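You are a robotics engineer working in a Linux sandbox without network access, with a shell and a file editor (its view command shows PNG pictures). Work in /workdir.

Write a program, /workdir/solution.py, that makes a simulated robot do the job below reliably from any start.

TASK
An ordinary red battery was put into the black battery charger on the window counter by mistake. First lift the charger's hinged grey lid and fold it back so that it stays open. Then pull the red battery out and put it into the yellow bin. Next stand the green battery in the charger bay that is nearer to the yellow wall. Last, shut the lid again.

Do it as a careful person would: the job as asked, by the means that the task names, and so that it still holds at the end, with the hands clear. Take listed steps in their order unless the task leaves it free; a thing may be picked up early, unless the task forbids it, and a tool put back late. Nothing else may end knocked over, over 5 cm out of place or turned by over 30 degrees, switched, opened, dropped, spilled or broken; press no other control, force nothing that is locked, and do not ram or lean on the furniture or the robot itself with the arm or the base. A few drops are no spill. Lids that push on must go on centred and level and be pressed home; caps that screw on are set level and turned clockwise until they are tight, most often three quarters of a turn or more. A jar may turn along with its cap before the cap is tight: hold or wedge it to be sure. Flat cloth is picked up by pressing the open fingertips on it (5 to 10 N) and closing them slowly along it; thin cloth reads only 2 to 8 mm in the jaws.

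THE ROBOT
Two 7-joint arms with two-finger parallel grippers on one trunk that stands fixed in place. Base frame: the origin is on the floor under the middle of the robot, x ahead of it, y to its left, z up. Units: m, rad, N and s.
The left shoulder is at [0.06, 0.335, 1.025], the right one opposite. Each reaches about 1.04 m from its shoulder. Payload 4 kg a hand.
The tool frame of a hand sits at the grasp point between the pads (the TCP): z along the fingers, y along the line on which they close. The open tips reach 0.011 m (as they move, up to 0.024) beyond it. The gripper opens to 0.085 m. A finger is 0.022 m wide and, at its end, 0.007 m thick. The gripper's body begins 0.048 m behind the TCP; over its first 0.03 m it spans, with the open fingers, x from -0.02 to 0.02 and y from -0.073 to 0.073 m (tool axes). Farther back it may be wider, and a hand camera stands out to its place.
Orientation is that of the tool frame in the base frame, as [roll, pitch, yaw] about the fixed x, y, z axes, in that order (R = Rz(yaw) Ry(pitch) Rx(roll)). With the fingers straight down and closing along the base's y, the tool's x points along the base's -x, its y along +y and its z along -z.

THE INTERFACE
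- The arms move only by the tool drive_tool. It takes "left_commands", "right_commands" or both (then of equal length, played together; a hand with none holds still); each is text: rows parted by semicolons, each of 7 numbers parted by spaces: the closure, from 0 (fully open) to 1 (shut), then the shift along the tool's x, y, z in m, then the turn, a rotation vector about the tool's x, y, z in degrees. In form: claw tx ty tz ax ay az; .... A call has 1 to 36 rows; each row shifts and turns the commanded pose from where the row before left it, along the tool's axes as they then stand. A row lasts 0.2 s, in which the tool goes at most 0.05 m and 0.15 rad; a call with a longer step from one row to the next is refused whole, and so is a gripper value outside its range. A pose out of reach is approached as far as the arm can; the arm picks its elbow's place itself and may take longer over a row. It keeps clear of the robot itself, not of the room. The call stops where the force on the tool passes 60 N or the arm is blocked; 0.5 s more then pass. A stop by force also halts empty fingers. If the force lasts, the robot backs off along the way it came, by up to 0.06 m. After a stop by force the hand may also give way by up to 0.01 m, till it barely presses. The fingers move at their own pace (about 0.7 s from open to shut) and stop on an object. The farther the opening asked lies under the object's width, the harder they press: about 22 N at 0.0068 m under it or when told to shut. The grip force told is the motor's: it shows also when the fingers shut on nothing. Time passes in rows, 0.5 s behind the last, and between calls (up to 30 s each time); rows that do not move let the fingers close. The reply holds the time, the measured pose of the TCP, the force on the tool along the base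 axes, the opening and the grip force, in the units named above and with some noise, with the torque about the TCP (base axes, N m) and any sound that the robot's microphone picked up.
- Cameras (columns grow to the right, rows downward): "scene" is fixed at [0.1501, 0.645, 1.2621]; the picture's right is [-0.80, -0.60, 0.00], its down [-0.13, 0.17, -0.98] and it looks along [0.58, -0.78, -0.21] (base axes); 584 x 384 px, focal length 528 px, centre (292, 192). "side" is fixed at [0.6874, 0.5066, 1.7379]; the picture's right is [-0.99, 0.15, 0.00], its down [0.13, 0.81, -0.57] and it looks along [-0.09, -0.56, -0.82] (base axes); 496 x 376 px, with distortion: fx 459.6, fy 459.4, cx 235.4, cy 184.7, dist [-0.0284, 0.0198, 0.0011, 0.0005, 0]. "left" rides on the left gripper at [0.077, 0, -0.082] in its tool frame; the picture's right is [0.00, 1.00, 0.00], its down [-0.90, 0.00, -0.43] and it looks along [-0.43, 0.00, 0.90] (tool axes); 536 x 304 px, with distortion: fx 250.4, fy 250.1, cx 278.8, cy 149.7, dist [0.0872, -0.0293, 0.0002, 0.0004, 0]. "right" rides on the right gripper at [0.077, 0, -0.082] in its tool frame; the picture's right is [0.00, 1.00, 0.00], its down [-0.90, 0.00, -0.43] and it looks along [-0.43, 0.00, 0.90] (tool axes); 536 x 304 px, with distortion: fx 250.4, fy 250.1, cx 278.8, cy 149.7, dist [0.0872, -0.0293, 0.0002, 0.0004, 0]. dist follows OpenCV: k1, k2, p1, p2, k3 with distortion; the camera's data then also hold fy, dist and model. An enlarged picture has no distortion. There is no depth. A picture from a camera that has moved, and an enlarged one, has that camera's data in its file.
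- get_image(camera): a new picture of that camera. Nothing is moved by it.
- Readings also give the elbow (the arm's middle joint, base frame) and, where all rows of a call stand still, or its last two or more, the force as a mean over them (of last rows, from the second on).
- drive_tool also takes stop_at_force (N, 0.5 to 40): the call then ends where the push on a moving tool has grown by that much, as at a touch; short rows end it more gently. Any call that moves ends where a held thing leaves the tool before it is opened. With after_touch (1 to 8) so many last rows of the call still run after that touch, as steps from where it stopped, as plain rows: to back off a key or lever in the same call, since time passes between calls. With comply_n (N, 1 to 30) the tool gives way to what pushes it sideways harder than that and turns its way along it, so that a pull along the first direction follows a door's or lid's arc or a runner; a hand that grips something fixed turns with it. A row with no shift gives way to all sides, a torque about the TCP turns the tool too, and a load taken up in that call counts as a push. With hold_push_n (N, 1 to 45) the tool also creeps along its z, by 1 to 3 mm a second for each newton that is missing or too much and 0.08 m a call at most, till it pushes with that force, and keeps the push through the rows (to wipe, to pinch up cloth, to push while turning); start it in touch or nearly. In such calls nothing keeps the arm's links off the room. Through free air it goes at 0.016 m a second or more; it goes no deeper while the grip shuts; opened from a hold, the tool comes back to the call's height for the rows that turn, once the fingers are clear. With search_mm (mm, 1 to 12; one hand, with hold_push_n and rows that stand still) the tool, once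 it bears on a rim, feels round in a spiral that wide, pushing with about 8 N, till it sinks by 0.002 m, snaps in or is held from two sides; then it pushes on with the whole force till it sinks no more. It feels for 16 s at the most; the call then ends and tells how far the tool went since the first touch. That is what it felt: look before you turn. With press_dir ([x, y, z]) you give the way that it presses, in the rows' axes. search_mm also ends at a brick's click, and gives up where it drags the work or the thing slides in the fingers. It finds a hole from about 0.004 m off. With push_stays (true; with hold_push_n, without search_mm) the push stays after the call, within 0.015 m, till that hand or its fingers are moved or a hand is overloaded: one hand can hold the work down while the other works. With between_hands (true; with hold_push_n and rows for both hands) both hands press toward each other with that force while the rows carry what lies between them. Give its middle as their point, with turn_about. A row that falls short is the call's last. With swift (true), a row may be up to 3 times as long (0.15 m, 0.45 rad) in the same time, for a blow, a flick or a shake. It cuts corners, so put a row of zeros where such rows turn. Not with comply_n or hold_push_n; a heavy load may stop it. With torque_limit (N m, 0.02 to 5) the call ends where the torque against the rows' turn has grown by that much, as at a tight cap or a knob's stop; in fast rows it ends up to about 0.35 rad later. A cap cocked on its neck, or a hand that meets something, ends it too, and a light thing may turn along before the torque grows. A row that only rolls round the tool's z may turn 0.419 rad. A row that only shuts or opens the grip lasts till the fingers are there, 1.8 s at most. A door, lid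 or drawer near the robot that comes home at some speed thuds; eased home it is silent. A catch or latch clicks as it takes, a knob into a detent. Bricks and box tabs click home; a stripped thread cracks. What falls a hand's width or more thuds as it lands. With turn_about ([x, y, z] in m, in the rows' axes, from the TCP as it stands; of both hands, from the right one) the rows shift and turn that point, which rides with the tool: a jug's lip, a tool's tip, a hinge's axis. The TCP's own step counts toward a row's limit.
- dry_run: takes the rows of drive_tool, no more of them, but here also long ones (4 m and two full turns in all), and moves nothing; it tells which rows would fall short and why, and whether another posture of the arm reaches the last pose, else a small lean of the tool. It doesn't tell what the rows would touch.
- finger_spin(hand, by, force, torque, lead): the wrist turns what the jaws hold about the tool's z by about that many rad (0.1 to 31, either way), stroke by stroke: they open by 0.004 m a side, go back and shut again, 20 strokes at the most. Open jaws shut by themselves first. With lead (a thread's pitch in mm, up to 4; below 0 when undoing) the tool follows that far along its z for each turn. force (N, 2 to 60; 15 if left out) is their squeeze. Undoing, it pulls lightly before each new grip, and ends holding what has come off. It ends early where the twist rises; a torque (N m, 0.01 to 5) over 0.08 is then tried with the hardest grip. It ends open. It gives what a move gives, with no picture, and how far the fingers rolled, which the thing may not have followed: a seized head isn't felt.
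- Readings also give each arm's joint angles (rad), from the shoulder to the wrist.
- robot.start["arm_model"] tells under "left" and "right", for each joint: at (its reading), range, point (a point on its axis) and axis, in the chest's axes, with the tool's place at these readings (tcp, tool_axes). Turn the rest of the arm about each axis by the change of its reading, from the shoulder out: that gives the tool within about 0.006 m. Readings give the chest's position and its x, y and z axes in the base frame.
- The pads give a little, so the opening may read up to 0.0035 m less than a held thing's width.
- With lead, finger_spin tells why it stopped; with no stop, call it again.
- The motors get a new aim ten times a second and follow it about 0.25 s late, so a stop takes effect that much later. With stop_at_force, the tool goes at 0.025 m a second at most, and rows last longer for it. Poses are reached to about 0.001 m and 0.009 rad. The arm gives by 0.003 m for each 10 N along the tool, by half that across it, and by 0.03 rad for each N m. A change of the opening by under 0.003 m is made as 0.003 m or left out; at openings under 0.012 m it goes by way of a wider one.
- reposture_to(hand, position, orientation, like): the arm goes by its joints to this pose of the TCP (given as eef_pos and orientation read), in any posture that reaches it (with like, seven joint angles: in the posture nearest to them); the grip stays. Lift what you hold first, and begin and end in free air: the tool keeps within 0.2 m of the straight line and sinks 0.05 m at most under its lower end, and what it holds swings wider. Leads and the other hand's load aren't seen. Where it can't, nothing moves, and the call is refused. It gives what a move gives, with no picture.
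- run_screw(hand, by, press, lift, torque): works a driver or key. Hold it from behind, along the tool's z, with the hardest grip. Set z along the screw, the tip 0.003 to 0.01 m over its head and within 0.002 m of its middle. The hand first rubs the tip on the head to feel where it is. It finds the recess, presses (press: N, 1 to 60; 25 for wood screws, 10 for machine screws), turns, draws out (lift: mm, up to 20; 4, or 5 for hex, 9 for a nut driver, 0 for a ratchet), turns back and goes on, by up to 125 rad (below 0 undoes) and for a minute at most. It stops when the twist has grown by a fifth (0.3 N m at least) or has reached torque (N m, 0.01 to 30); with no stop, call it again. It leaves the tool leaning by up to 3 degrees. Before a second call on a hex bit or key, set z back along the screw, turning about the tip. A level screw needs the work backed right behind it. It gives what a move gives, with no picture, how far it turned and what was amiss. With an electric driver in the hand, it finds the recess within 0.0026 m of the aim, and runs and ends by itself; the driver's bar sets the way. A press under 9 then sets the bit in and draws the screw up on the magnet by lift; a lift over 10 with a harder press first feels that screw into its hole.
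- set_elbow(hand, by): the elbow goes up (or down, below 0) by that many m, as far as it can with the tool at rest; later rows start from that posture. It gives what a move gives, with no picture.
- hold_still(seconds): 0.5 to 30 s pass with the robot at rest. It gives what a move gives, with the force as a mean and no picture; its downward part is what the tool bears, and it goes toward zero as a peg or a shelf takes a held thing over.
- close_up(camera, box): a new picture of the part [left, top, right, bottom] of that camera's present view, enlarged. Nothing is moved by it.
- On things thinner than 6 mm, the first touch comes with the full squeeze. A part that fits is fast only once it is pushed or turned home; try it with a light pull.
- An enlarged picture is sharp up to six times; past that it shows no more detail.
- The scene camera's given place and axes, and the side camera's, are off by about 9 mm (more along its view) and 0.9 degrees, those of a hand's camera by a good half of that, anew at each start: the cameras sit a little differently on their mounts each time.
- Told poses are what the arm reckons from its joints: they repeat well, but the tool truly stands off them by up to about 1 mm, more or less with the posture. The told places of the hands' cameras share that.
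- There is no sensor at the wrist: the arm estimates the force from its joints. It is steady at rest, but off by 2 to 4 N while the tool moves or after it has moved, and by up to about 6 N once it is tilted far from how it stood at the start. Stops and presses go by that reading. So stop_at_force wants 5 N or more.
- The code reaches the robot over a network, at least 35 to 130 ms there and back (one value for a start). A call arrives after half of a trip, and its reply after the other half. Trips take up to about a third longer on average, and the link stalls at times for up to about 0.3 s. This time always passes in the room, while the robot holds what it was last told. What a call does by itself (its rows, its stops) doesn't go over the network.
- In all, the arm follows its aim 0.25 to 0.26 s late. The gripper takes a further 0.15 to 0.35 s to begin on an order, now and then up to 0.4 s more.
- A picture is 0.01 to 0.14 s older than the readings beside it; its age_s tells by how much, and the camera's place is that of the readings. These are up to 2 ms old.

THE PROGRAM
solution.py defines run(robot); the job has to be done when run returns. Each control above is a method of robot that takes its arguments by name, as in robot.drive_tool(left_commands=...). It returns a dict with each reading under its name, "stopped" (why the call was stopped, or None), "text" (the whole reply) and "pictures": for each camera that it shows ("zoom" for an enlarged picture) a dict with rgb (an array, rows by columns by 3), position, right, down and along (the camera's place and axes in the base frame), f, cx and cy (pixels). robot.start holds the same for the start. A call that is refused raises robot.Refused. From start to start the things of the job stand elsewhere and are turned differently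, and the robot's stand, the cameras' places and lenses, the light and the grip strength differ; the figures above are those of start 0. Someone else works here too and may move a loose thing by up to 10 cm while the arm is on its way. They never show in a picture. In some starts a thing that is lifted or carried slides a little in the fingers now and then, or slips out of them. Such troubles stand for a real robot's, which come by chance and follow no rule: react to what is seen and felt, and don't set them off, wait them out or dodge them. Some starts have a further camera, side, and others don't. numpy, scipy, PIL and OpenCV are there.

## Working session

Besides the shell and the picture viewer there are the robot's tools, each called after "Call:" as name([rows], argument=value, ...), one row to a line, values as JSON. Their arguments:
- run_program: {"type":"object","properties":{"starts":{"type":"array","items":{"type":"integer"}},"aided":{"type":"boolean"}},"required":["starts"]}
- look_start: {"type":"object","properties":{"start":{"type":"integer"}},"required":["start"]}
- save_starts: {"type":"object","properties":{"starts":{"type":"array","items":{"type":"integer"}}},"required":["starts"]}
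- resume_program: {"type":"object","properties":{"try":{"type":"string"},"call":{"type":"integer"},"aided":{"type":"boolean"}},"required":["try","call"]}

Start 0 reads:
clock: 0.0
left_eef_pos: [0.379, 0.2605, 1.1842]
left_orientation: [3.142, 0.0, -3.142]
left_force: [0.0, 0.0, 0.0]
left_ft_torque: [0.0, 0.0, 0.0]
left_opening: 0.0853
left_gripper_force: 0.0
left_joint angles: [0.037, 0.044, -0.185, 1.374, 0.009, 1.726, 2.92]
left_elbow: [0.0781, 0.3351, 1.4448]
right_eef_pos: [0.3567, -0.1188, 1.1841]
right_orientation: [3.142, 0.0, -3.14]
right_force: [0.0, 0.0, 0.0]
right_ft_torque: [0.0, 0.0, 0.0]
right_opening: 0.0853
right_gripper_force: 0.0
right_joint angles: [0.578, 0.131, -0.044, 1.276, 0.005, 1.737, 2.522]
right_elbow: [0.1091, -0.305, 1.4419]
chest position: [0.0002, -0.0, 1.0248]
chest axes: [[1.0, 0.0, 0.0], [0.0, 1.0, 0.0], [0.0, 0.0, 1.0]]
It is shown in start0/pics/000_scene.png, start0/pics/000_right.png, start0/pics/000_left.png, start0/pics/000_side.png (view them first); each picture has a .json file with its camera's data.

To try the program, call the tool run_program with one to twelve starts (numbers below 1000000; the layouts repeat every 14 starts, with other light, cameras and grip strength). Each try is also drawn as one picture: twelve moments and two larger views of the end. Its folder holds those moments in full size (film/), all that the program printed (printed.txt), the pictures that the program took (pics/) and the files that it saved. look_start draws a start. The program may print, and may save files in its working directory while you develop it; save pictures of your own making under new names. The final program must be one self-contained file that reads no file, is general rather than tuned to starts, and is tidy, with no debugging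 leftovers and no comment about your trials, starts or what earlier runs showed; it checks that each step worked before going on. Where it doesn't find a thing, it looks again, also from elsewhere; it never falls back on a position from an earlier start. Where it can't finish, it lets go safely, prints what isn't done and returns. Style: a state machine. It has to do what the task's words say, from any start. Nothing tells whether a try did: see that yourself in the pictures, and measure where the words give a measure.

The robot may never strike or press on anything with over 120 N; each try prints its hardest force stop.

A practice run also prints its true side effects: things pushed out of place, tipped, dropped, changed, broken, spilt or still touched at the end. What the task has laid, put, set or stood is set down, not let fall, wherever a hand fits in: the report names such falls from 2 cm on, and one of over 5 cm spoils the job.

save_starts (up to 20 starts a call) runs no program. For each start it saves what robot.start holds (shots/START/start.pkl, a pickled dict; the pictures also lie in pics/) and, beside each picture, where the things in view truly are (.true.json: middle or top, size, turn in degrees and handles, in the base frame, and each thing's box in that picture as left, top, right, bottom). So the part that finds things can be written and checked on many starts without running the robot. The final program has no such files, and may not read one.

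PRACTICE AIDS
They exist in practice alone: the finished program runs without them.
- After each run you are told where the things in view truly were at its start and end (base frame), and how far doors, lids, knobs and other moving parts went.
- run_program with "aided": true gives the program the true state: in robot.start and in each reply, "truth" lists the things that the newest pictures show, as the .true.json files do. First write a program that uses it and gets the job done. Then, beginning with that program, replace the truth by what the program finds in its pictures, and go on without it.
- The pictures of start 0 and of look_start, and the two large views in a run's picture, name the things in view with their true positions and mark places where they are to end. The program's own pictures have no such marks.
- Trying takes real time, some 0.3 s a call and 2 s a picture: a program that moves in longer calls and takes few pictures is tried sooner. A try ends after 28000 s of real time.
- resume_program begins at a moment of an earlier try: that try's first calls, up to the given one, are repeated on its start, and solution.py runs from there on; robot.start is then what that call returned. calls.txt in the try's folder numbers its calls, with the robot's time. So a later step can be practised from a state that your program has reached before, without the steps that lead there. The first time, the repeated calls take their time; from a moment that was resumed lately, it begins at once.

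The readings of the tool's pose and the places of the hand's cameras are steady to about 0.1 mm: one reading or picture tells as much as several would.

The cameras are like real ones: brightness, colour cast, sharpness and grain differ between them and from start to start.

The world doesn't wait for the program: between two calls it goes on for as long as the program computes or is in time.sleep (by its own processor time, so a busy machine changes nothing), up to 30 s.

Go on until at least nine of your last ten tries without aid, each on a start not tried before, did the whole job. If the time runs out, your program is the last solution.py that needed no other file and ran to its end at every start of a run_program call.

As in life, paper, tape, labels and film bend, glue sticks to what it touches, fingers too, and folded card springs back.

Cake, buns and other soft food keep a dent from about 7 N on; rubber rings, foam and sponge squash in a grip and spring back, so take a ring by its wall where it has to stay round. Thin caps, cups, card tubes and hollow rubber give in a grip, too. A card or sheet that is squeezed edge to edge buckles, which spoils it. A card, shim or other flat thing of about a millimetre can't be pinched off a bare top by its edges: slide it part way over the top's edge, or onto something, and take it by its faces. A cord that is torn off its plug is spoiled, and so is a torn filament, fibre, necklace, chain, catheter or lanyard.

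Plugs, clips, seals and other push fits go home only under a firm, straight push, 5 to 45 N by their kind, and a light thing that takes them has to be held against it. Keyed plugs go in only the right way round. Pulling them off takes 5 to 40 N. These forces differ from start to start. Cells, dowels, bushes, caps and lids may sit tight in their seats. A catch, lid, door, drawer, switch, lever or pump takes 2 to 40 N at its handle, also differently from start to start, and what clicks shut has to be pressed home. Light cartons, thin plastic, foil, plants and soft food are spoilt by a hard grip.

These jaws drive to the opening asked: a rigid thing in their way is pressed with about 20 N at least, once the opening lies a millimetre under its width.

```bash
cd /workdir; ls -laR . | head -60; cat start0/pics/*.json; nproc; free -g; python3 -c "import sys,cv2,scipy,numpy;print(sys.version,cv2.__version__,scipy.__version__,numpy.__version__)"; pip list 2>/dev/null
```

```text
.:
total 16
drwxr-xr-x  4 agent agent 4096 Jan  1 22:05 .
drwxr-xr-x 22 root  root  4096 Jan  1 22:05 ..
drwxr-xr-x  2 agent agent 4096 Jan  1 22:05 pics
drwxr-xr-x  3 agent agent 4096 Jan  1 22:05 start0

./pics:
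total 8
drwxr-xr-x 2 agent agent 4096 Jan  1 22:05 .
drwxr-xr-x 4 agent agent 4096 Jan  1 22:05 ..

./start0:
total 12
drwxr-xr-x 3 agent agent 4096 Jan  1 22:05 .
drwxr-xr-x 4 agent agent 4096 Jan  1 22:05 ..
drwxr-xr-x 2 agent agent 4096 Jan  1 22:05 pics

./start0/pics:
total 1068
drwxr-xr-x 2 agent agent   4096 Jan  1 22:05 .
drwxr-xr-x 3 agent agent   4096 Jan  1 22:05 ..
-rw-r--r-- 1 agent agent    274 Jan  1  1970 000_left.json
-rw-r--r-- 1 agent agent 231827 Jan  1  1970 000_left.png
-rw-r--r-- 1 agent agent    276 Jan  1  1970 000_right.json
-rw-r--r-- 1 agent agent 203026 Jan  1  1970 000_right.png
-rw-r--r-- 1 agent agent    197 Jan  1  1970 000_scene.json
-rw-r--r-- 1 agent agent 366348 Jan  1  1970 000_scene.png
-rw-r--r-- 1 agent agent    275 Jan  1  1970 000_side.json
-rw-r--r-- 1 agent agent 261794 Jan  1  1970 000_side.png
{"position": [0.3029, 0.2614, 1.2643], "right": [0.0002, 1.0, -0.0016], "down": [0.9028, 0.0006, 0.4299], "along": [0.4299, -0.0015, -0.9028], "f": 250.4, "cx": 278.8, "cy": 149.7, "fy": 250.1, "dist": [0.0872, -0.0293, 0.0002, 0.0004, 0], "model": "radial", "age_s": 0.049}{"position": [0.2793, -0.1182, 1.2654], "right": [-0.0002, 1.0, -0.0014], "down": [0.9026, 0.0008, 0.4305], "along": [0.4305, -0.0011, -0.9026], "f": 250.4, "cx": 278.8, "cy": 149.7, "fy": 250.1, "dist": [0.0872, -0.0293, 0.0002, 0.0004, 0], "model": "radial", "age_s": 0.034}{"position": [0.1501, 0.645, 1.2621], "right": [-0.8031, -0.5959, 0.0], "down": [-0.126, 0.1698, -0.9774], "along": [0.5824, -0.7849, -0.2114], "f": 527.5, "cx": 292.0, "cy": 192.0, "age_s": 0.023}{"position": [0.6874, 0.5066, 1.7379], "right": [-0.9881, 0.1539, 0.0], "down": [0.1269, 0.8147, -0.5658], "along": [-0.0871, -0.559, -0.8246], "f": 459.6, "cx": 235.4, "cy": 184.7, "fy": 459.4, "dist":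 [-0.0284, 0.0198, 0.0011, 0.0005, 0], "model": "radial", "age_s": 0.019}2
               total        used        free      shared  buff/cache   available
Mem:               3           0           3           0           0           3
Swap:              0           0           0
3.13.15 (main, Aug  5 2026, 12:25:43) [GCC 15.3.0] 4.12.0 1.16.1 2.3.5
```

View /workdir/start0/pics/000_scene.png

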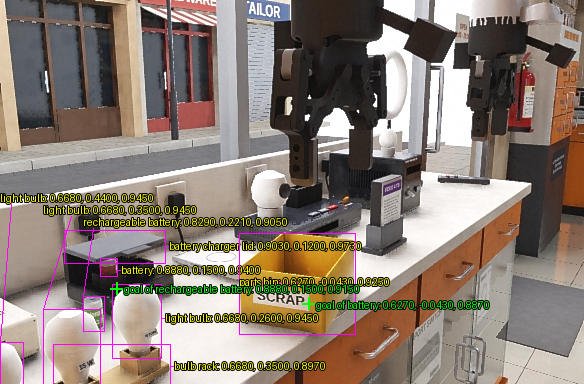

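View /workdir/start0/pics/000_right.png

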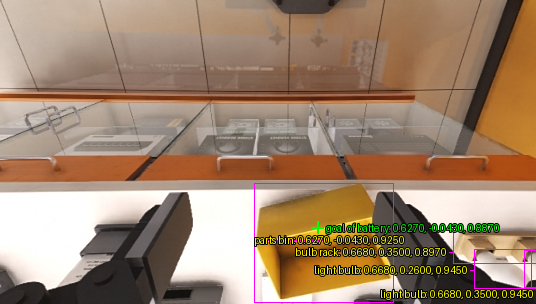

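View /workdir/start0/pics/000_left.png

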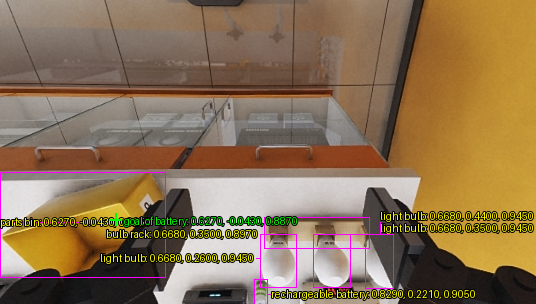

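View /workdir/start0/pics/000_side.png

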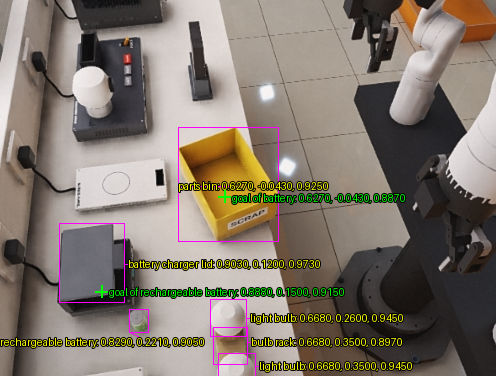

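Call:
save_starts(starts=[0,1,2,3,4,5,6,7,8,9,10,11,12,13,14,15,16,17,18,19])

```text
shots/0: start.pkl, pics/000_scene.true.json, pics/000_right.true.json, pics/000_left.true.json, pics/000_side.true.json
shots/1: start.pkl, pics/000_scene.true.json, pics/000_right.true.json, pics/000_left.true.json, pics/000_side.true.json
shots/2: start.pkl, pics/000_scene.true.json, pics/000_right.true.json, pics/000_left.true.json, pics/000_side.true.json
shots/3: start.pkl, pics/000_scene.true.json, pics/000_right.true.json, pics/000_left.true.json, pics/000_side.true.json
shots/4: start.pkl, pics/000_scene.true.json, pics/000_right.true.json, pics/000_left.true.json, pics/000_side.true.json
shots/5: start.pkl, pics/000_scene.true.json, pics/000_right.true.json, pics/000_left.true.json, pics/000_side.true.json
shots/6: start.pkl, pics/000_scene.true.json, pics/000_right.true.json, pics/000_left.true.json, pics/000_side.true.json
shots/7: start.pkl, pics/000_scene.true.json, pics/000_right.true.json, pics/000_left.true.json, pics/000_side.true.json
shots/8: start.pkl, pics/000_scene.true.json, pics/000_right.true.json, pics/000_left.true.json, pics/000_side.true.json
shots/9: start.pkl, pics/000_scene.true.json, pics/000_right.true.json, pics/000_left.true.json, pics/000_side.true.json
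shots/10: start.pkl, pics/000_scene.true.json, pics/000_right.true.json, pics/000_left.true.json, pics/000_side.true.json
shots/11: start.pkl, pics/000_scene.true.json, pics/000_right.true.json, pics/000_left.true.json, pics/000_side.true.json
shots/12: start.pkl, pics/000_scene.true.json, pics/000_right.true.json, pics/000_left.true.json, pics/000_side.true.json
shots/13: start.pkl, pics/000_scene.true.json, pics/000_right.true.json, pics/000_left.true.json, pics/000_side.true.json
shots/14: start.pkl, pics/000_scene.true.json, pics/000_right.true.json, pics/000_left.true.json, pics/000_side.true.json
shots/15: start.pkl, pics/000_scene.true.json, pics/000_right.true.json, pics/000_left.true.json, pics/000_side.true.json
shots/16: start.pkl, pics/000_scene.true.json, pics/000_right.true.json, pics/000_left.true.json, pics/000_side.true.json
shots/17: start.pkl, pics/000_scene.true.json, pics/000_right.true.json, pics/000_left.true.json, pics/000_side.true.json
shots/18: start.pkl, pics/000_scene.true.json, pics/000_right.true.json, pics/000_left.true.json, pics/000_side.true.json
shots/19: start.pkl, pics/000_scene.true.json, pics/000_right.true.json, pics/000_left.true.json, pics/000_side.true.json
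```

```bash
cd /workdir; ls shots/0 shots/0/pics; cat shots/0/pics/000_side.true.json; echo; cat shots/0/pics/000_scene.true.json; python3 -c "
import pickle
s=pickle.load(open('shots/0/start.pkl','rb'))
for k,v in s.items():
    if k=='pictures':
        for c,p in v.items(): print(c,{a:(b if a!='rgb' else b.shape) for a,b in p.items()})
    else: print(k,repr(v))
"
```

```text
shots/0:
pics
start.pkl

shots/0/pics:
000_left.json
000_left.png
000_left.true.json
000_right.json
000_right.png
000_right.true.json
000_scene.json
000_scene.png
000_scene.true.json
000_side.json
000_side.png
000_side.true.json
{"time_s": 0.0, "things": [{"name": "battery charger lid", "centre": [0.903, 0.12, 0.973], "handles": [[0.848, 0.12, 0.973]], "moves": "turns", "axis": [0.0, 1.0, 0.0], "pivot": [0.953, 0.12, 0.977], "now": -0.0, "shut_open": [0.0, 100.0], "box": [59, 223, 124, 302]}, {"name": "battery", "centre": [0.888, 0.15, 0.94], "size": [0.026, 0.026, 0.05], "yaw": 0.0, "tilt": 0, "foot_top_z": [0.915, 0.965]}, {"name": "parts bin", "centre": [0.627, -0.043, 0.925], "size": [0.14, 0.2, 0.09], "yaw": -163.0, "tilt": 0, "foot_top_z": [0.88, 0.97], "box": [178, 127, 278, 241]}, {"name": "rechargeable battery", "centre": [0.829, 0.221, 0.905], "size": [0.026, 0.026, 0.05], "yaw": -85.0, "tilt": 0, "foot_top_z": [0.88, 0.93], "box": [129, 309, 148, 332]}, {"name": "battery charger first bay", "top": [0.888, 0.15, 0.915], "size": [0.029, 0.029], "yaw": -90.0}, {"name": "light bulb", "centre": [0.668, 0.26, 0.945], "size": [0.06, 0.06, 0.107], "yaw": -90.0, "tilt": 0, "foot_top_z": [0.892, 0.999], "box": [210, 299, 246, 336]}, {"name": "light bulb", "centre": [0.668, 0.35, 0.945], "size": [0.06, 0.06, 0.107], "yaw": -90.0, "tilt": 0, "foot_top_z": [0.892, 0.999], "box": [218, 353, 255, 383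]}, {"name": "light bulb", "centre": [0.668, 0.44, 0.945], "size": [0.06, 0.06, 0.107], "yaw": -90.0, "tilt": 0, "foot_top_z": [0.892, 0.999]}, {"name": "bulb rack", "centre": [0.668, 0.35, 0.897], "size": [0.233, 0.053, 0.034], "yaw": -90.0, "tilt": 0, "foot_top_z": [0.88, 0.914], "box": [213, 327, 247, 364]}]}
{"time_s": 0.0, "things": [{"name": "battery charger lid", "centre": [0.903, 0.12, 0.973], "handles": [[0.848, 0.12, 0.973]], "moves": "turns", "axis": [0.0, 1.0, 0.0], "pivot": [0.953, 0.12, 0.977], "now": -0.0, "shut_open": [0.0, 100.0], "box": [64, 230, 165, 263]}, {"name": "battery", "centre": [0.888, 0.15, 0.94], "size": [0.026, 0.026, 0.05], "yaw": 0.0, "tilt": 0, "foot_top_z": [0.915, 0.965], "box": [100, 258, 117, 276]}, {"name": "parts bin", "centre": [0.627, -0.043, 0.925], "size": [0.14, 0.2, 0.09], "yaw": -163.0, "tilt": 0, "foot_top_z": [0.88, 0.97], "box": [239, 233, 355, 334]}, {"name": "rechargeable battery", "centre": [0.829, 0.221, 0.905], "size": [0.026, 0.026, 0.05], "yaw": -85.0, "tilt": 0, "foot_top_z": [0.88, 0.93], "box": [83, 296, 104, 331]}, {"name": "battery charger first bay", "top": [0.888, 0.15, 0.915], "size": [0.029, 0.029], "yaw": -90.0}, {"name": "light bulb", "centre": [0.668, 0.26, 0.945], "size": [0.06, 0.06, 0.107], "yaw": -90.0, "tilt": 0, "foot_top_z": [0.892, 0.999], "box": [112, 284, 161, 358]}, {"name": "light bulb", "centre": [0.668, 0.35, 0.945], "size": [0.06, 0.06, 0.107], "yaw": -90.0, "tilt": 0, "foot_top_z": [0.892, 0.999], "box": [43, 309, 100, 384]}, {"name": "light bulb", "centre": [0.668, 0.44, 0.945], "size": [0.06, 0.06, 0.107], "yaw": -90.0, "tilt": 0, "foot_top_z": [0.892, 0.999], "box": [0, 342, 23, 384]}, {"name": "bulb rack", "centre": [0.668, 0.35, 0.897], "size": [0.233, 0.053, 0.034], "yaw": -90.0, "tilt":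 0, "foot_top_z": [0.88, 0.914], "box": [53, 344, 170, 384]}]}stopped None
text 'clock: 0.0\nleft_eef_pos: [0.379, 0.2605, 1.1842]\nleft_orientation: [3.142, 0.0, -3.142]\nleft_force: [0.0, 0.0, 0.0]\nleft_ft_torque: [0.0, 0.0, 0.0]\nleft_opening: 0.0853\nleft_gripper_force: 0.0\nleft_joint angles: [0.037, 0.044, -0.185, 1.374, 0.009, 1.726, 2.92]\nleft_elbow: [0.0781, 0.3351, 1.4448]\nright_eef_pos: [0.3567, -0.1188, 1.1841]\nright_orientation: [3.142, 0.0, -3.14]\nright_force: [0.0, 0.0, 0.0]\nright_ft_torque: [0.0, 0.0, 0.0]\nright_opening: 0.0853\nright_gripper_force: 0.0\nright_joint angles: [0.578, 0.131, -0.044, 1.276, 0.005, 1.737, 2.522]\nright_elbow: [0.1091, -0.305, 1.4419]\nchest position: [0.0002, -0.0, 1.0248]\nchest axes: [[1.0, 0.0, 0.0], [0.0, 1.0, 0.0], [0.0, 0.0, 1.0]]'
clock 0.0
left_eef_pos [0.379, 0.2605, 1.1842]
left_orientation [3.142, 0.0, -3.142]
left_force [0.0, 0.0, 0.0]
left_ft_torque [0.0, 0.0, 0.0]
left_opening 0.0853
left_gripper_force 0.0
left_joint angles [0.037, 0.044, -0.185, 1.374, 0.009, 1.726, 2.92]
left_elbow [0.0781, 0.3351, 1.4448]
right_eef_pos [0.3567, -0.1188, 1.1841]
right_orientation [3.142, 0.0, -3.14]
right_force [0.0, 0.0, 0.0]
right_ft_torque [0.0, 0.0, 0.0]
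right_opening 0.0853
right_gripper_force 0.0
right_joint angles [0.578, 0.131, -0.044, 1.276, 0.005, 1.737, 2.522]
right_elbow [0.1091, -0.305, 1.4419]
chest position [0.0002, -0.0, 1.0248]
chest axes [[1.0, 0.0, 0.0], [0.0, 1.0, 0.0], [0.0, 0.0, 1.0]]
scene {'position': array([0.1501, 0.645 , 1.2621]), 'right': array([-0.8031, -0.5959,  0.    ]), 'down': array([-0.126 ,  0.1698, -0.9774]), 'along': array([ 0.5824, -0.7849, -0.2114]), 'f': 527.5, 'cx': 292.0, 'cy': 192.0, 'age_s': 0.023, 'rgb': (384, 584, 3)}
right {'position': array([ 0.2793, -0.1182,  1.2654]), 'right': array([-2.0e-04,  1.0e+00, -1.4e-03]), 'down': array([9.026e-01, 8.000e-04, 4.305e-01]), 'along': array([ 0.4305, -0.0011, -0.9026]), 'f': 250.4, 'cx': 278.8, 'cy': 149.7, 'fy': 250.1, 'dist': array([ 0.0872, -0.0293,  0.0002,  0.0004,  0.    ]), 'model': 'radial', 'age_s': 0.034, 'rgb': (304, 536, 3)}
left {'position': array([0.3029, 0.2614, 1.2643]), 'right': array([ 2.0e-04,  1.0e+00, -1.6e-03]), 'down': array([9.028e-01, 6.000e-04, 4.299e-01]), 'along': array([ 0.4299, -0.0015, -0.9028]), 'f': 250.4, 'cx': 278.8, 'cy': 149.7, 'fy': 250.1, 'dist': array([ 0.0872, -0.0293,  0.0002,  0.0004,  0.    ]), 'model': 'radial', 'age_s': 0.049, 'rgb': (304, 536, 3)}
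side {'position': array([0.6874, 0.5066, 1.7379]), 'right': array([-0.9881,  0.1539,  0.    ]), 'down': array([ 0.1269,  0.8147, -0.5658]), 'along': array([-0.0871, -0.559 , -0.8246]), 'f': 459.6, 'cx': 235.4, 'cy': 184.7, 'fy': 459.4, 'dist': array([-0.0284,  0.0198,  0.0011,  0.0005,  0.    ]), 'model': 'radial', 'age_s': 0.019, 'rgb': (376, 496, 3)}
arm_model {'left': {'at': [0.03665, 0.04433, -0.18553, 1.37305, 0.00838, 1.72578, 2.92063], 'range': [[-3.05433, 3.05433], [-2.19911, 2.19911], [-3.05433, 3.05433], [0.03491, 2.53073], [-3.05433, 3.05433], [-2.04204, 2.04204], [-3.05433, 3.05433]], 'point': [[0.06, 0.33, -0.1284], [0.0602, 0.3354, 0.0], [0.0697, 0.3414, 0.2102], [0.0776, 0.3348, 0.4204], [0.2772, 0.2836, 0.4525], [0.3793, 0.2605, 0.4687], [0.3791, 0.2604, 0.3013]], 'axis': [[0.0, 0.0, -1.0], [0.0366, 0.9993, 0.0], [0.0442, -0.0016, 0.999], [0.22, 0.9755, -0.0082], [0.9642, -0.2162, 0.1536], [0.2188, 0.9758, 0.0001], [-0.0008, 0.0003, -1.0]], 'slides': [False, False, False, False, False, False, False], 'tcp': [0.379, 0.2604, 0.1592], 'tool_axes': [[-1.0, -0.0004, 0.0008], [-0.0004, 1.0, 0.0003], [-0.0008, 0.0003, -1.0]]}, 'right': {'at': [0.57805, 0.13055, -0.04416, 1.27531, 0.00541, 1.7359, 2.52148], 'range': [[-3.05433, 3.05433], [-2.19911, 2.19911], [-3.05433, 3.05433], [0.03491, 2.53073], [-3.05433, 3.05433], [-2.04204, 2.04204], [-3.05433, 3.05433]], 'point': [[0.06, -0.33, -0.1284], [0.0629, -0.3345, 0.0], [0.0893, -0.3249, 0.2086], [0.1086, -0.3047, 0.4172], [0.2721, -0.18, 0.4515], [0.357, -0.119, 0.4689], [0.3568, -0.1188, 0.3015]], 'axis': [[0.0, 0.0, 1.0], [-0.5464, 0.8375, 0.0], [-0.109, -0.0711, -0.9915], [-0.5825, 0.8128, 0.0057], [-0.8023, -0.5739, -0.1643], [-0.5818, 0.8133, 0.0005], [0.0003, -0.0003, 1.0]], 'slides': [False, False, False, False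, False, False, False], 'tcp': [0.3567, -0.1188, 0.1594], 'tool_axes': [[-1.0, -0.0009, 0.0003], [-0.0009, 1.0, 0.0003], [-0.0003, 0.0003, -1.0]]}}
```

```bash
cd /workdir; cat > summ.py <<'E'
import pickle,json,glob
import numpy as np
for i in range(20):
    s=pickle.load(open(f'shots/{i}/start.pkl','rb'))
    th={}
    for f in glob.glob(f'shots/{i}/pics/*.true.json'):
        for t in json.load(open(f))['things']:
            th.setdefault((t['name'],tuple(t.get('centre',t.get('top')))),t)
    print('==',i,list(s['pictures']),s['left_eef_pos'],s['right_eef_pos'],s['chest position'], s['pictures']['scene']['position'],s['pictures']['scene']['along'],s['pictures']['scene']['f'], s['pictures']['scene']['rgb'].shape, s['pictures']['left']['f'],s['pictures']['left']['rgb'].shape)
    for (n,c),t in sorted(th.items()):
        if n=='light bulb': continue
        print('   ',n,c,{k:v for k,v in t.items() if k in('yaw','axis','pivot','handles','size','now')})
E
python3 summ.py
```

```text
== 0 ['scene', 'right', 'left', 'side'] [0.379, 0.2605, 1.1842] [0.3567, -0.1188, 1.1841] [0.0002, -0.0, 1.0248] [0.1501 0.645  1.2621] [ 0.5824 -0.7849 -0.2114] 527.5 (384, 584, 3) 250.4 (304, 536, 3)
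    battery (0.888, 0.15, 0.94) {'size': [0.026, 0.026, 0.05], 'yaw': 0.0}
    battery charger first bay (0.888, 0.15, 0.915) {'size': [0.029, 0.029], 'yaw': -90.0}
    battery charger lid (0.903, 0.12, 0.973) {'handles': [[0.848, 0.12, 0.973]], 'axis': [0.0, 1.0, 0.0], 'pivot': [0.953, 0.12, 0.977], 'now': -0.0}
    bulb rack (0.668, 0.35, 0.897) {'size': [0.233, 0.053, 0.034], 'yaw': -90.0}
    parts bin (0.627, -0.043, 0.925) {'size': [0.14, 0.2, 0.09], 'yaw': -163.0}
    rechargeable battery (0.829, 0.221, 0.905) {'size': [0.026, 0.026, 0.05], 'yaw': -85.0}
== 1 ['scene', 'right', 'left', 'side'] [0.3204, 0.198, 1.207] [0.3709, -0.065, 1.1845] [-0.0, 0.0, 1.0249] [0.0074 0.5444 1.3312] [ 0.7549 -0.591  -0.2844] 527.5 (384, 584, 3) 250.4 (304, 536, 3)
    battery (0.838, 0.2, 0.94) {'size': [0.026, 0.026, 0.05], 'yaw': 0.0}
    battery charger first bay (0.838, 0.2, 0.915) {'size': [0.029, 0.029], 'yaw': -90.0}
    battery charger lid (0.853, 0.17, 0.973) {'handles': [[0.798, 0.17, 0.973]], 'axis': [0.0, 1.0, 0.0], 'pivot': [0.903, 0.17, 0.977], 'now': -0.0}
    hard disk (0.598, -0.35, 0.965) {'size': [0.102, 0.026, 0.147], 'yaw': -90.0}
    parts bin (0.579, -0.016, 0.925) {'size': [0.14, 0.2, 0.09], 'yaw': 106.0}
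    rechargeable battery (0.682, 0.182, 0.905) {'size': [0.026, 0.026, 0.05], 'yaw': -98.0}
== 2 ['scene', 'right', 'left', 'side'] [0.3682, 0.276, 1.1842] [0.3709, -0.0626, 1.1843] [0.0, -0.0001, 1.0249] [0.1882 0.699  1.3347] [ 0.5858 -0.741  -0.3281] 522.2 (384, 584, 3) 250.4 (304, 536, 3)
    battery (0.838, 0.2, 0.94) {'size': [0.026, 0.026, 0.05], 'yaw': 0.0}
    battery charger first bay (0.838, 0.2, 0.915) {'size': [0.029, 0.029], 'yaw': -90.0}
    battery charger lid (0.853, 0.17, 0.973) {'handles': [[0.798, 0.17, 0.973]], 'axis': [0.0, 1.0, 0.0], 'pivot': [0.903, 0.17, 0.977], 'now': -0.0}
    bulb rack (0.618, 0.4, 0.897) {'size': [0.233, 0.053, 0.034], 'yaw': -90.0}
    hard disk (0.598, -0.35, 0.965) {'size': [0.102, 0.026, 0.147], 'yaw': -90.0}
    parts bin (0.596, 0.037, 0.925) {'size': [0.14, 0.2, 0.09], 'yaw': -171.0}
    rechargeable battery (0.572, 0.229, 0.905) {'size': [0.026, 0.026, 0.05], 'yaw': -146.0}
== 3 ['scene', 'right', 'left', 'side'] [0.353, 0.1325, 1.1842] [0.3595, -0.1109, 1.1846] [0.0001, 0.0, 1.0249] [0.1354 0.5542 1.3147] [ 0.5743 -0.7783 -0.254 ] 527.5 (384, 584, 3) 250.4 (304, 536, 3)
    battery (0.838, 0.1, 0.94) {'size': [0.026, 0.026, 0.05], 'yaw': 0.0}
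    battery charger first bay (0.838, 0.1, 0.915) {'size': [0.029, 0.029], 'yaw': -90.0}
    battery charger lid (0.853, 0.07, 0.973) {'handles': [[0.798, 0.07, 0.973]], 'axis': [0.0, 1.0, 0.0], 'pivot': [0.903, 0.07, 0.977], 'now': -0.0}
    bulb rack (0.618, 0.3, 0.897) {'size': [0.233, 0.053, 0.034], 'yaw': -90.0}
    parts bin (0.583, -0.138, 0.925) {'size': [0.14, 0.2, 0.09], 'yaw': -20.0}
    rechargeable battery (0.741, 0.047, 0.905) {'size': [0.026, 0.026, 0.05], 'yaw': 162.0}
== 4 ['scene', 'right', 'left', 'side'] [0.3116, 0.2108, 1.2156] [0.3568, -0.1191, 1.1843] [0.0001, -0.0001, 1.0248] [0.1982 0.6531 1.3444] [ 0.4846 -0.8184 -0.3086] 527.5 (384, 584, 3) 250.4 (304, 536, 3)
    battery (0.838, 0.15, 0.94) {'size': [0.026, 0.026, 0.05], 'yaw': 0.0}
    battery charger first bay (0.838, 0.15, 0.915) {'size': [0.029, 0.029], 'yaw': -90.0}
    battery charger lid (0.853, 0.12, 0.973) {'handles': [[0.798, 0.12, 0.973]], 'axis': [0.0, 1.0, 0.0], 'pivot': [0.903, 0.12, 0.977], 'now': -0.0}
    hard disk (0.598, -0.4, 0.965) {'size': [0.102, 0.026, 0.147], 'yaw': -90.0}
    parts bin (0.584, -0.139, 0.925) {'size': [0.14, 0.2, 0.09], 'yaw': 9.0}
    rechargeable battery (0.649, 0.126, 0.905) {'size': [0.026, 0.026, 0.05], 'yaw': 46.0}
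== 5 ['scene', 'right', 'left', 'side'] [0.3221, 0.1947, 1.2498] [0.3626, -0.0999, 1.1844] [-0.0, -0.0001, 1.0249] [0.0592 0.6097 1.2351] [ 0.6387 -0.741  -0.2074] 527.5 (384, 584, 3) 250.4 (304, 536, 3)
    battery (0.838, 0.2, 0.94) {'size': [0.026, 0.026, 0.05], 'yaw': 0.0}
    battery charger first bay (0.838, 0.2, 0.915) {'size': [0.029, 0.029], 'yaw': -90.0}
    battery charger lid (0.853, 0.17, 0.973) {'handles': [[0.798, 0.17, 0.973]], 'axis': [0.0, 1.0, 0.0], 'pivot': [0.903, 0.17, 0.977], 'now': -0.0}
    disk stand (0.598, -0.35, 0.911) {'size': [0.129, 0.053, 0.062], 'yaw': -90.0}
    hard disk (0.598, -0.35, 0.965) {'size': [0.102, 0.026, 0.147], 'yaw': -90.0}
    parts bin (0.579, -0.128, 0.925) {'size': [0.14, 0.2, 0.09], 'yaw': -20.0}
    rechargeable battery (0.585, 0.207, 0.905) {'size': [0.026, 0.026, 0.05], 'yaw': -180.0}
== 6 ['scene', 'right', 'left', 'side'] [0.3427, 0.1531, 1.1841] [0.3598, -0.1113, 1.1845] [-0.0001, 0.0, 1.0248] [0.0463 0.5408 1.217 ] [ 0.6688 -0.7281 -0.1504] 527.5 (384, 584, 3) 250.4 (304, 536, 3)
    battery (0.838, 0.1, 0.94) {'size': [0.026, 0.026, 0.05], 'yaw': 0.0}
    battery charger lid (0.853, 0.07, 0.973) {'handles': [[0.798, 0.07, 0.973]], 'axis': [0.0, 1.0, 0.0], 'pivot': [0.903, 0.07, 0.977], 'now': -0.0}
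    bulb rack (0.618, 0.3, 0.897) {'size': [0.233, 0.053, 0.034], 'yaw': -90.0}
    parts bin (0.574, -0.067, 0.925) {'size': [0.14, 0.2, 0.09], 'yaw': -85.0}
    rechargeable battery (0.739, 0.07, 0.905) {'size': [0.026, 0.026, 0.05], 'yaw': -133.0}
== 7 ['scene', 'right', 'left', 'side'] [0.3144, 0.2068, 1.2498] [0.3728, -0.0535, 1.1846] [0.0001, -0.0, 1.0248] [0.1175 0.679  1.3501] [ 0.5814 -0.7549 -0.3034] 527.5 (384, 584, 3) 250.4 (304, 536, 3)
    battery (0.838, 0.2, 0.94) {'size': [0.026, 0.026, 0.05], 'yaw': 0.0}
    battery charger first bay (0.838, 0.2, 0.915) {'size': [0.029, 0.029], 'yaw': -90.0}
    battery charger lid (0.853, 0.17, 0.973) {'handles': [[0.798, 0.17, 0.973]], 'axis': [0.0, 1.0, 0.0], 'pivot': [0.903, 0.17, 0.977], 'now': -0.0}
    hard disk (0.598, -0.35, 0.965) {'size': [0.102, 0.026, 0.147], 'yaw': -90.0}
    parts bin (0.591, -0.081, 0.925) {'size': [0.14, 0.2, 0.09], 'yaw': 178.0}
    rechargeable battery (0.796, 0.295, 0.905) {'size': [0.026, 0.026, 0.05], 'yaw': -69.0}
== 8 ['scene', 'right', 'left', 'side'] [0.3446, 0.1513, 1.2173] [0.3499, -0.1374, 1.1843] [0.0002, 0.0001, 1.0247] [0.0289 0.4974 1.2769] [ 0.7674 -0.5923 -0.2454] 527.5 (384, 584, 3) 250.4 (304, 536, 3)
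    battery (0.838, 0.1, 0.94) {'size': [0.026, 0.026, 0.05], 'yaw': 0.0}
    battery charger first bay (0.838, 0.1, 0.915) {'size': [0.029, 0.029], 'yaw': -90.0}
    battery charger lid (0.853, 0.07, 0.973) {'handles': [[0.798, 0.07, 0.973]], 'axis': [0.0, 1.0, 0.0], 'pivot': [0.903, 0.07, 0.977], 'now': -0.0}
    parts bin (0.562, -0.138, 0.925) {'size': [0.14, 0.2, 0.09], 'yaw': -9.0}
    rechargeable battery (0.603, 0.113, 0.905) {'size': [0.026, 0.026, 0.05], 'yaw': -83.0}
== 9 ['scene', 'right', 'left', 'side'] [0.3328, 0.1761, 1.1835] [0.3522, -0.1325, 1.1844] [-0.0001, -0.0002, 1.0249] [0.1533 0.617  1.3411] [ 0.5578 -0.7811 -0.2807] 527.5 (384, 584, 3) 250.4 (304, 536, 3)
    battery (0.838, 0.15, 0.94) {'size': [0.026, 0.026, 0.05], 'yaw': 0.0}
    battery charger first bay (0.838, 0.15, 0.915) {'size': [0.029, 0.029], 'yaw': -90.0}
    battery charger lid (0.853, 0.12, 0.973) {'handles': [[0.798, 0.12, 0.973]], 'axis': [0.0, 1.0, 0.0], 'pivot': [0.903, 0.12, 0.977], 'now': -0.0}
    bulb rack (0.618, 0.35, 0.897) {'size': [0.233, 0.053, 0.034], 'yaw': -90.0}
    hard disk (0.598, -0.4, 0.965) {'size': [0.102, 0.026, 0.147], 'yaw': -90.0}
    parts bin (0.578, -0.082, 0.925) {'size': [0.14, 0.2, 0.09], 'yaw': 81.0}
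    rechargeable battery (0.748, 0.154, 0.905) {'size': [0.026, 0.026, 0.05], 'yaw': 130.0}
== 10 ['scene', 'right', 'left', 'side'] [0.3251, 0.1881, 1.2456] [0.349, -0.1381, 1.1845] [-0.0001, 0.0, 1.0248] [-0.1341 -0.8384  1.3389] [ 0.6514  0.7265 -0.2187] 527.5 (384, 584, 3) 250.4 (304, 536, 3)
    battery (0.888, 0.1, 0.94) {'size': [0.026, 0.026, 0.05], 'yaw': 0.0}
    battery charger first bay (0.888, 0.1, 0.915) {'size': [0.029, 0.029], 'yaw': -90.0}
    battery charger lid (0.903, 0.07, 0.973) {'handles': [[0.848, 0.07, 0.973]], 'axis': [0.0, 1.0, 0.0], 'pivot': [0.953, 0.07, 0.977], 'now': -0.0}
    parts bin (0.611, -0.112, 0.925) {'size': [0.14, 0.2, 0.09], 'yaw': -172.0}
    rechargeable battery (0.736, 0.224, 0.905) {'size': [0.026, 0.026, 0.05], 'yaw': 34.0}
== 11 ['scene', 'right', 'left', 'side'] [0.3398, 0.1619, 1.1844] [0.3588, -0.1136, 1.2277] [-0.0001, 0.0, 1.0248] [0.0373 0.5576 1.3211] [ 0.7284 -0.6265 -0.2774] 527.5 (384, 584, 3) 250.4 (304, 536, 3)
    battery (0.838, 0.15, 0.94) {'size': [0.026, 0.026, 0.05], 'yaw': 0.0}
    battery charger first bay (0.838, 0.15, 0.915) {'size': [0.029, 0.029], 'yaw': -90.0}
    battery charger lid (0.853, 0.12, 0.973) {'handles': [[0.798, 0.12, 0.973]], 'axis': [0.0, 1.0, 0.0], 'pivot': [0.903, 0.12, 0.977], 'now': -0.0}
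    bulb rack (0.618, 0.35, 0.897) {'size': [0.233, 0.053, 0.034], 'yaw': -90.0}
    parts bin (0.588, -0.179, 0.925) {'size': [0.14, 0.2, 0.09], 'yaw': -172.0}
    rechargeable battery (0.772, 0.27, 0.905) {'size': [0.026, 0.026, 0.05], 'yaw': 37.0}
== 12 ['scene', 'right', 'left', 'side'] [0.3462, 0.1477, 1.1844] [0.3469, -0.1454, 1.184] [0.0002, 0.0002, 1.025] [0.0423 0.4945 1.2888] [ 0.7657 -0.6087 -0.2079] 527.5 (384, 584, 3) 250.4 (304, 536, 3)
    battery (0.838, 0.1, 0.94) {'size': [0.026, 0.026, 0.05], 'yaw': 0.0}
    battery charger first bay (0.838, 0.1, 0.915) {'size': [0.029, 0.029], 'yaw': -90.0}
    battery charger lid (0.853, 0.07, 0.973) {'handles': [[0.798, 0.07, 0.973]], 'axis': [0.0, 1.0, 0.0], 'pivot': [0.903, 0.07, 0.977], 'now': -0.0}
    bulb rack (0.618, 0.3, 0.897) {'size': [0.233, 0.053, 0.034], 'yaw': -90.0}
    parts bin (0.57, -0.168, 0.925) {'size': [0.14, 0.2, 0.09], 'yaw': -5.0}
    rechargeable battery (0.793, -0.046, 0.905) {'size': [0.026, 0.026, 0.05], 'yaw': 104.0}
== 13 ['scene', 'right', 'left', 'side'] [0.3256, 0.1891, 1.2107] [0.3497, -0.1394, 1.1842] [-0.0001, -0.0001, 1.0248] [0.0551 0.5757 1.2653] [ 0.6563 -0.7265 -0.2037] 527.5 (384, 584, 3) 250.4 (304, 536, 3)
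    battery (0.838, 0.15, 0.94) {'size': [0.026, 0.026, 0.05], 'yaw': 0.0}
    battery charger first bay (0.838, 0.15, 0.915) {'size': [0.029, 0.029], 'yaw': -90.0}
    battery charger lid (0.853, 0.12, 0.973) {'handles': [[0.798, 0.12, 0.973]], 'axis': [0.0, 1.0, 0.0], 'pivot': [0.903, 0.12, 0.977], 'now': -0.0}
    hard disk (0.598, -0.4, 0.965) {'size': [0.102, 0.026, 0.147], 'yaw': -90.0}
    parts bin (0.571, -0.025, 0.925) {'size': [0.14, 0.2, 0.09], 'yaw': -4.0}
    rechargeable battery (0.789, 0.014, 0.905) {'size': [0.026, 0.026, 0.05], 'yaw': -143.0}
== 14 ['scene', 'right', 'left', 'side'] [0.3875, 0.2475, 1.1846] [0.3618, -0.1008, 1.1841] [0.0, 0.0002, 1.0248] [0.2652 0.7167 1.2536] [ 0.5218 -0.8332 -0.1831] 527.5 (384, 584, 3) 250.4 (304, 536, 3)
    battery (0.888, 0.15, 0.94) {'size': [0.026, 0.026, 0.05], 'yaw': 0.0}
    battery charger first bay (0.888, 0.15, 0.915) {'size': [0.029, 0.029], 'yaw': -90.0}
    battery charger lid (0.903, 0.12, 0.973) {'handles': [[0.848, 0.12, 0.973]], 'axis': [0.0, 1.0, 0.0], 'pivot': [0.953, 0.12, 0.977], 'now': -0.0}
    bulb rack (0.668, 0.35, 0.897) {'size': [0.233, 0.053, 0.034], 'yaw': -90.0}
    parts bin (0.627, -0.043, 0.925) {'size': [0.14, 0.2, 0.09], 'yaw': -163.0}
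    rechargeable battery (0.829, 0.221, 0.905) {'size': [0.026, 0.026, 0.05], 'yaw': -85.0}
== 15 ['scene', 'right', 'left', 'side'] [0.3193, 0.1987, 1.2231] [0.362, -0.1029, 1.1848] [0.0, -0.0001, 1.0249] [0.1496 0.7024 1.2363] [ 0.5461 -0.819  -0.176 ] 527.5 (384, 584, 3) 250.4 (304, 536, 3)
    battery (0.838, 0.2, 0.94) {'size': [0.026, 0.026, 0.05], 'yaw': 0.0}
    battery charger first bay (0.838, 0.2, 0.915) {'size': [0.029, 0.029], 'yaw': -90.0}
    battery charger lid (0.853, 0.17, 0.973) {'handles': [[0.798, 0.17, 0.973]], 'axis': [0.0, 1.0, 0.0], 'pivot': [0.903, 0.17, 0.977], 'now': -0.0}
    disk stand (0.598, -0.35, 0.911) {'size': [0.129, 0.053, 0.062], 'yaw': -90.0}
    hard disk (0.598, -0.35, 0.965) {'size': [0.102, 0.026, 0.147], 'yaw': -90.0}
    parts bin (0.579, -0.016, 0.925) {'size': [0.14, 0.2, 0.09], 'yaw': 106.0}
    rechargeable battery (0.682, 0.182, 0.905) {'size': [0.026, 0.026, 0.05], 'yaw': -98.0}
== 16 ['scene', 'right', 'left', 'side'] [0.3042, 0.2216, 1.2245] [0.3724, -0.0525, 1.1845] [-0.0001, 0.0001, 1.0248] [0.1144 0.6723 1.3473] [ 0.5874 -0.7379 -0.3322] 527.5 (384, 584, 3) 250.4 (304, 536, 3)
    battery (0.838, 0.2, 0.94) {'size': [0.026, 0.026, 0.05], 'yaw': 0.0}
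    battery charger first bay (0.838, 0.2, 0.915) {'size': [0.029, 0.029], 'yaw': -90.0}
    battery charger lid (0.853, 0.17, 0.973) {'handles': [[0.798, 0.17, 0.973]], 'axis': [0.0, 1.0, 0.0], 'pivot': [0.903, 0.17, 0.977], 'now': -0.0}
    hard disk (0.598, -0.35, 0.965) {'size': [0.102, 0.026, 0.147], 'yaw': -90.0}
    parts bin (0.596, 0.037, 0.925) {'size': [0.14, 0.2, 0.09], 'yaw': -171.0}
    rechargeable battery (0.572, 0.229, 0.905) {'size': [0.026, 0.026, 0.05], 'yaw': -146.0}
== 17 ['scene', 'right', 'left', 'side'] [0.3487, 0.14, 1.1844] [0.3597, -0.1089, 1.1845] [-0.0002, 0.0, 1.0247] [0.05  0.485 1.304] [ 0.7387 -0.6265 -0.2488] 527.5 (384, 584, 3) 250.4 (304, 536, 3)
    battery (0.838, 0.1, 0.94) {'size': [0.026, 0.026, 0.05], 'yaw': 0.0}
    battery charger first bay (0.838, 0.1, 0.915) {'size': [0.029, 0.029], 'yaw': -90.0}
    battery charger lid (0.853, 0.07, 0.973) {'handles': [[0.798, 0.07, 0.973]], 'axis': [0.0, 1.0, 0.0], 'pivot': [0.903, 0.07, 0.977], 'now': -0.0}
    bulb rack (0.618, 0.3, 0.897) {'size': [0.233, 0.053, 0.034], 'yaw': -90.0}
    parts bin (0.583, -0.138, 0.925) {'size': [0.14, 0.2, 0.09], 'yaw': -20.0}
    rechargeable battery (0.741, 0.047, 0.905) {'size': [0.026, 0.026, 0.05], 'yaw': 162.0}
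== 18 ['scene', 'right', 'left', 'side'] [0.377, 0.2632, 1.2047] [0.3591, -0.1105, 1.1849] [0.0, -0.0, 1.0247] [0.3106 0.706  1.336 ] [ 0.364  -0.8802 -0.3045] 527.5 (384, 584, 3) 250.4 (304, 536, 3)
    battery (0.838, 0.15, 0.94) {'size': [0.026, 0.026, 0.05], 'yaw': 0.0}
    battery charger first bay (0.838, 0.15, 0.915) {'size': [0.029, 0.029], 'yaw': -90.0}
    battery charger lid (0.853, 0.12, 0.973) {'handles': [[0.798, 0.12, 0.973]], 'axis': [0.0, 1.0, 0.0], 'pivot': [0.903, 0.12, 0.977], 'now': -0.0}
    bulb rack (0.618, 0.35, 0.897) {'size': [0.233, 0.053, 0.034], 'yaw': -90.0}
    hard disk (0.598, -0.4, 0.965) {'size': [0.102, 0.026, 0.147], 'yaw': -90.0}
    parts bin (0.584, -0.139, 0.925) {'size': [0.14, 0.2, 0.09], 'yaw': 9.0}
    rechargeable battery (0.649, 0.126, 0.905) {'size': [0.026, 0.026, 0.05], 'yaw': 46.0}
== 19 ['scene', 'right', 'left', 'side'] [0.3112, 0.2118, 1.2088] [0.3619, -0.1018, 1.1841] [-0.0001, 0.0004, 1.0248] [0.0513 0.5679 1.3699] [ 0.7266 -0.5847 -0.3607] 527.5 (384, 584, 3) 250.4 (304, 536, 3)
    battery (0.838, 0.2, 0.94) {'size': [0.026, 0.026, 0.05], 'yaw': 0.0}
    battery charger first bay (0.838, 0.2, 0.915) {'size': [0.029, 0.029], 'yaw': -90.0}
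    battery charger lid (0.853, 0.17, 0.973) {'handles': [[0.798, 0.17, 0.973]], 'axis': [0.0, 1.0, 0.0], 'pivot': [0.903, 0.17, 0.977], 'now': -0.0}
    disk stand (0.598, -0.35, 0.911) {'size': [0.129, 0.053, 0.062], 'yaw': -90.0}
    hard disk (0.598, -0.35, 0.965) {'size': [0.102, 0.026, 0.147], 'yaw': -90.0}
    parts bin (0.579, -0.128, 0.925) {'size': [0.14, 0.2, 0.09], 'yaw': -20.0}
    rechargeable battery (0.585, 0.207, 0.905) {'size': [0.026, 0.026, 0.05], 'yaw': -180.0}
```

```bash
cd /workdir; mkdir -p v; cat > mont.py <<'E'
import pickle,cv2,numpy as np
for cam in ['scene','side']:
  for g in range(2):
    ims=[]
    for i in range(g*9,g*9+9):
        s=pickle.load(open(f'shots/{i}/start.pkl','rb'))
        im=s['pictures'][cam]['rgb'][:,:,::-1].copy() if cam in s['pictures'] else np.zeros((384,584,3),np.uint8)
        c=np.zeros((420,640,3),np.uint8); h,w=im.shape[:2]; c[:min(h,420),:min(w,640)]=im[:420,:640]
        cv2.putText(c,str(i),(5,25),0,1,(0,0,255),2); ims.append(c)
    cv2.imwrite(f'v/m_{cam}{g}.png',np.vstack([np.hstack(ims[r*3:r*3+3]) for r in range(3)]))
E
python3 mont.py
```

```text
(no output)
```

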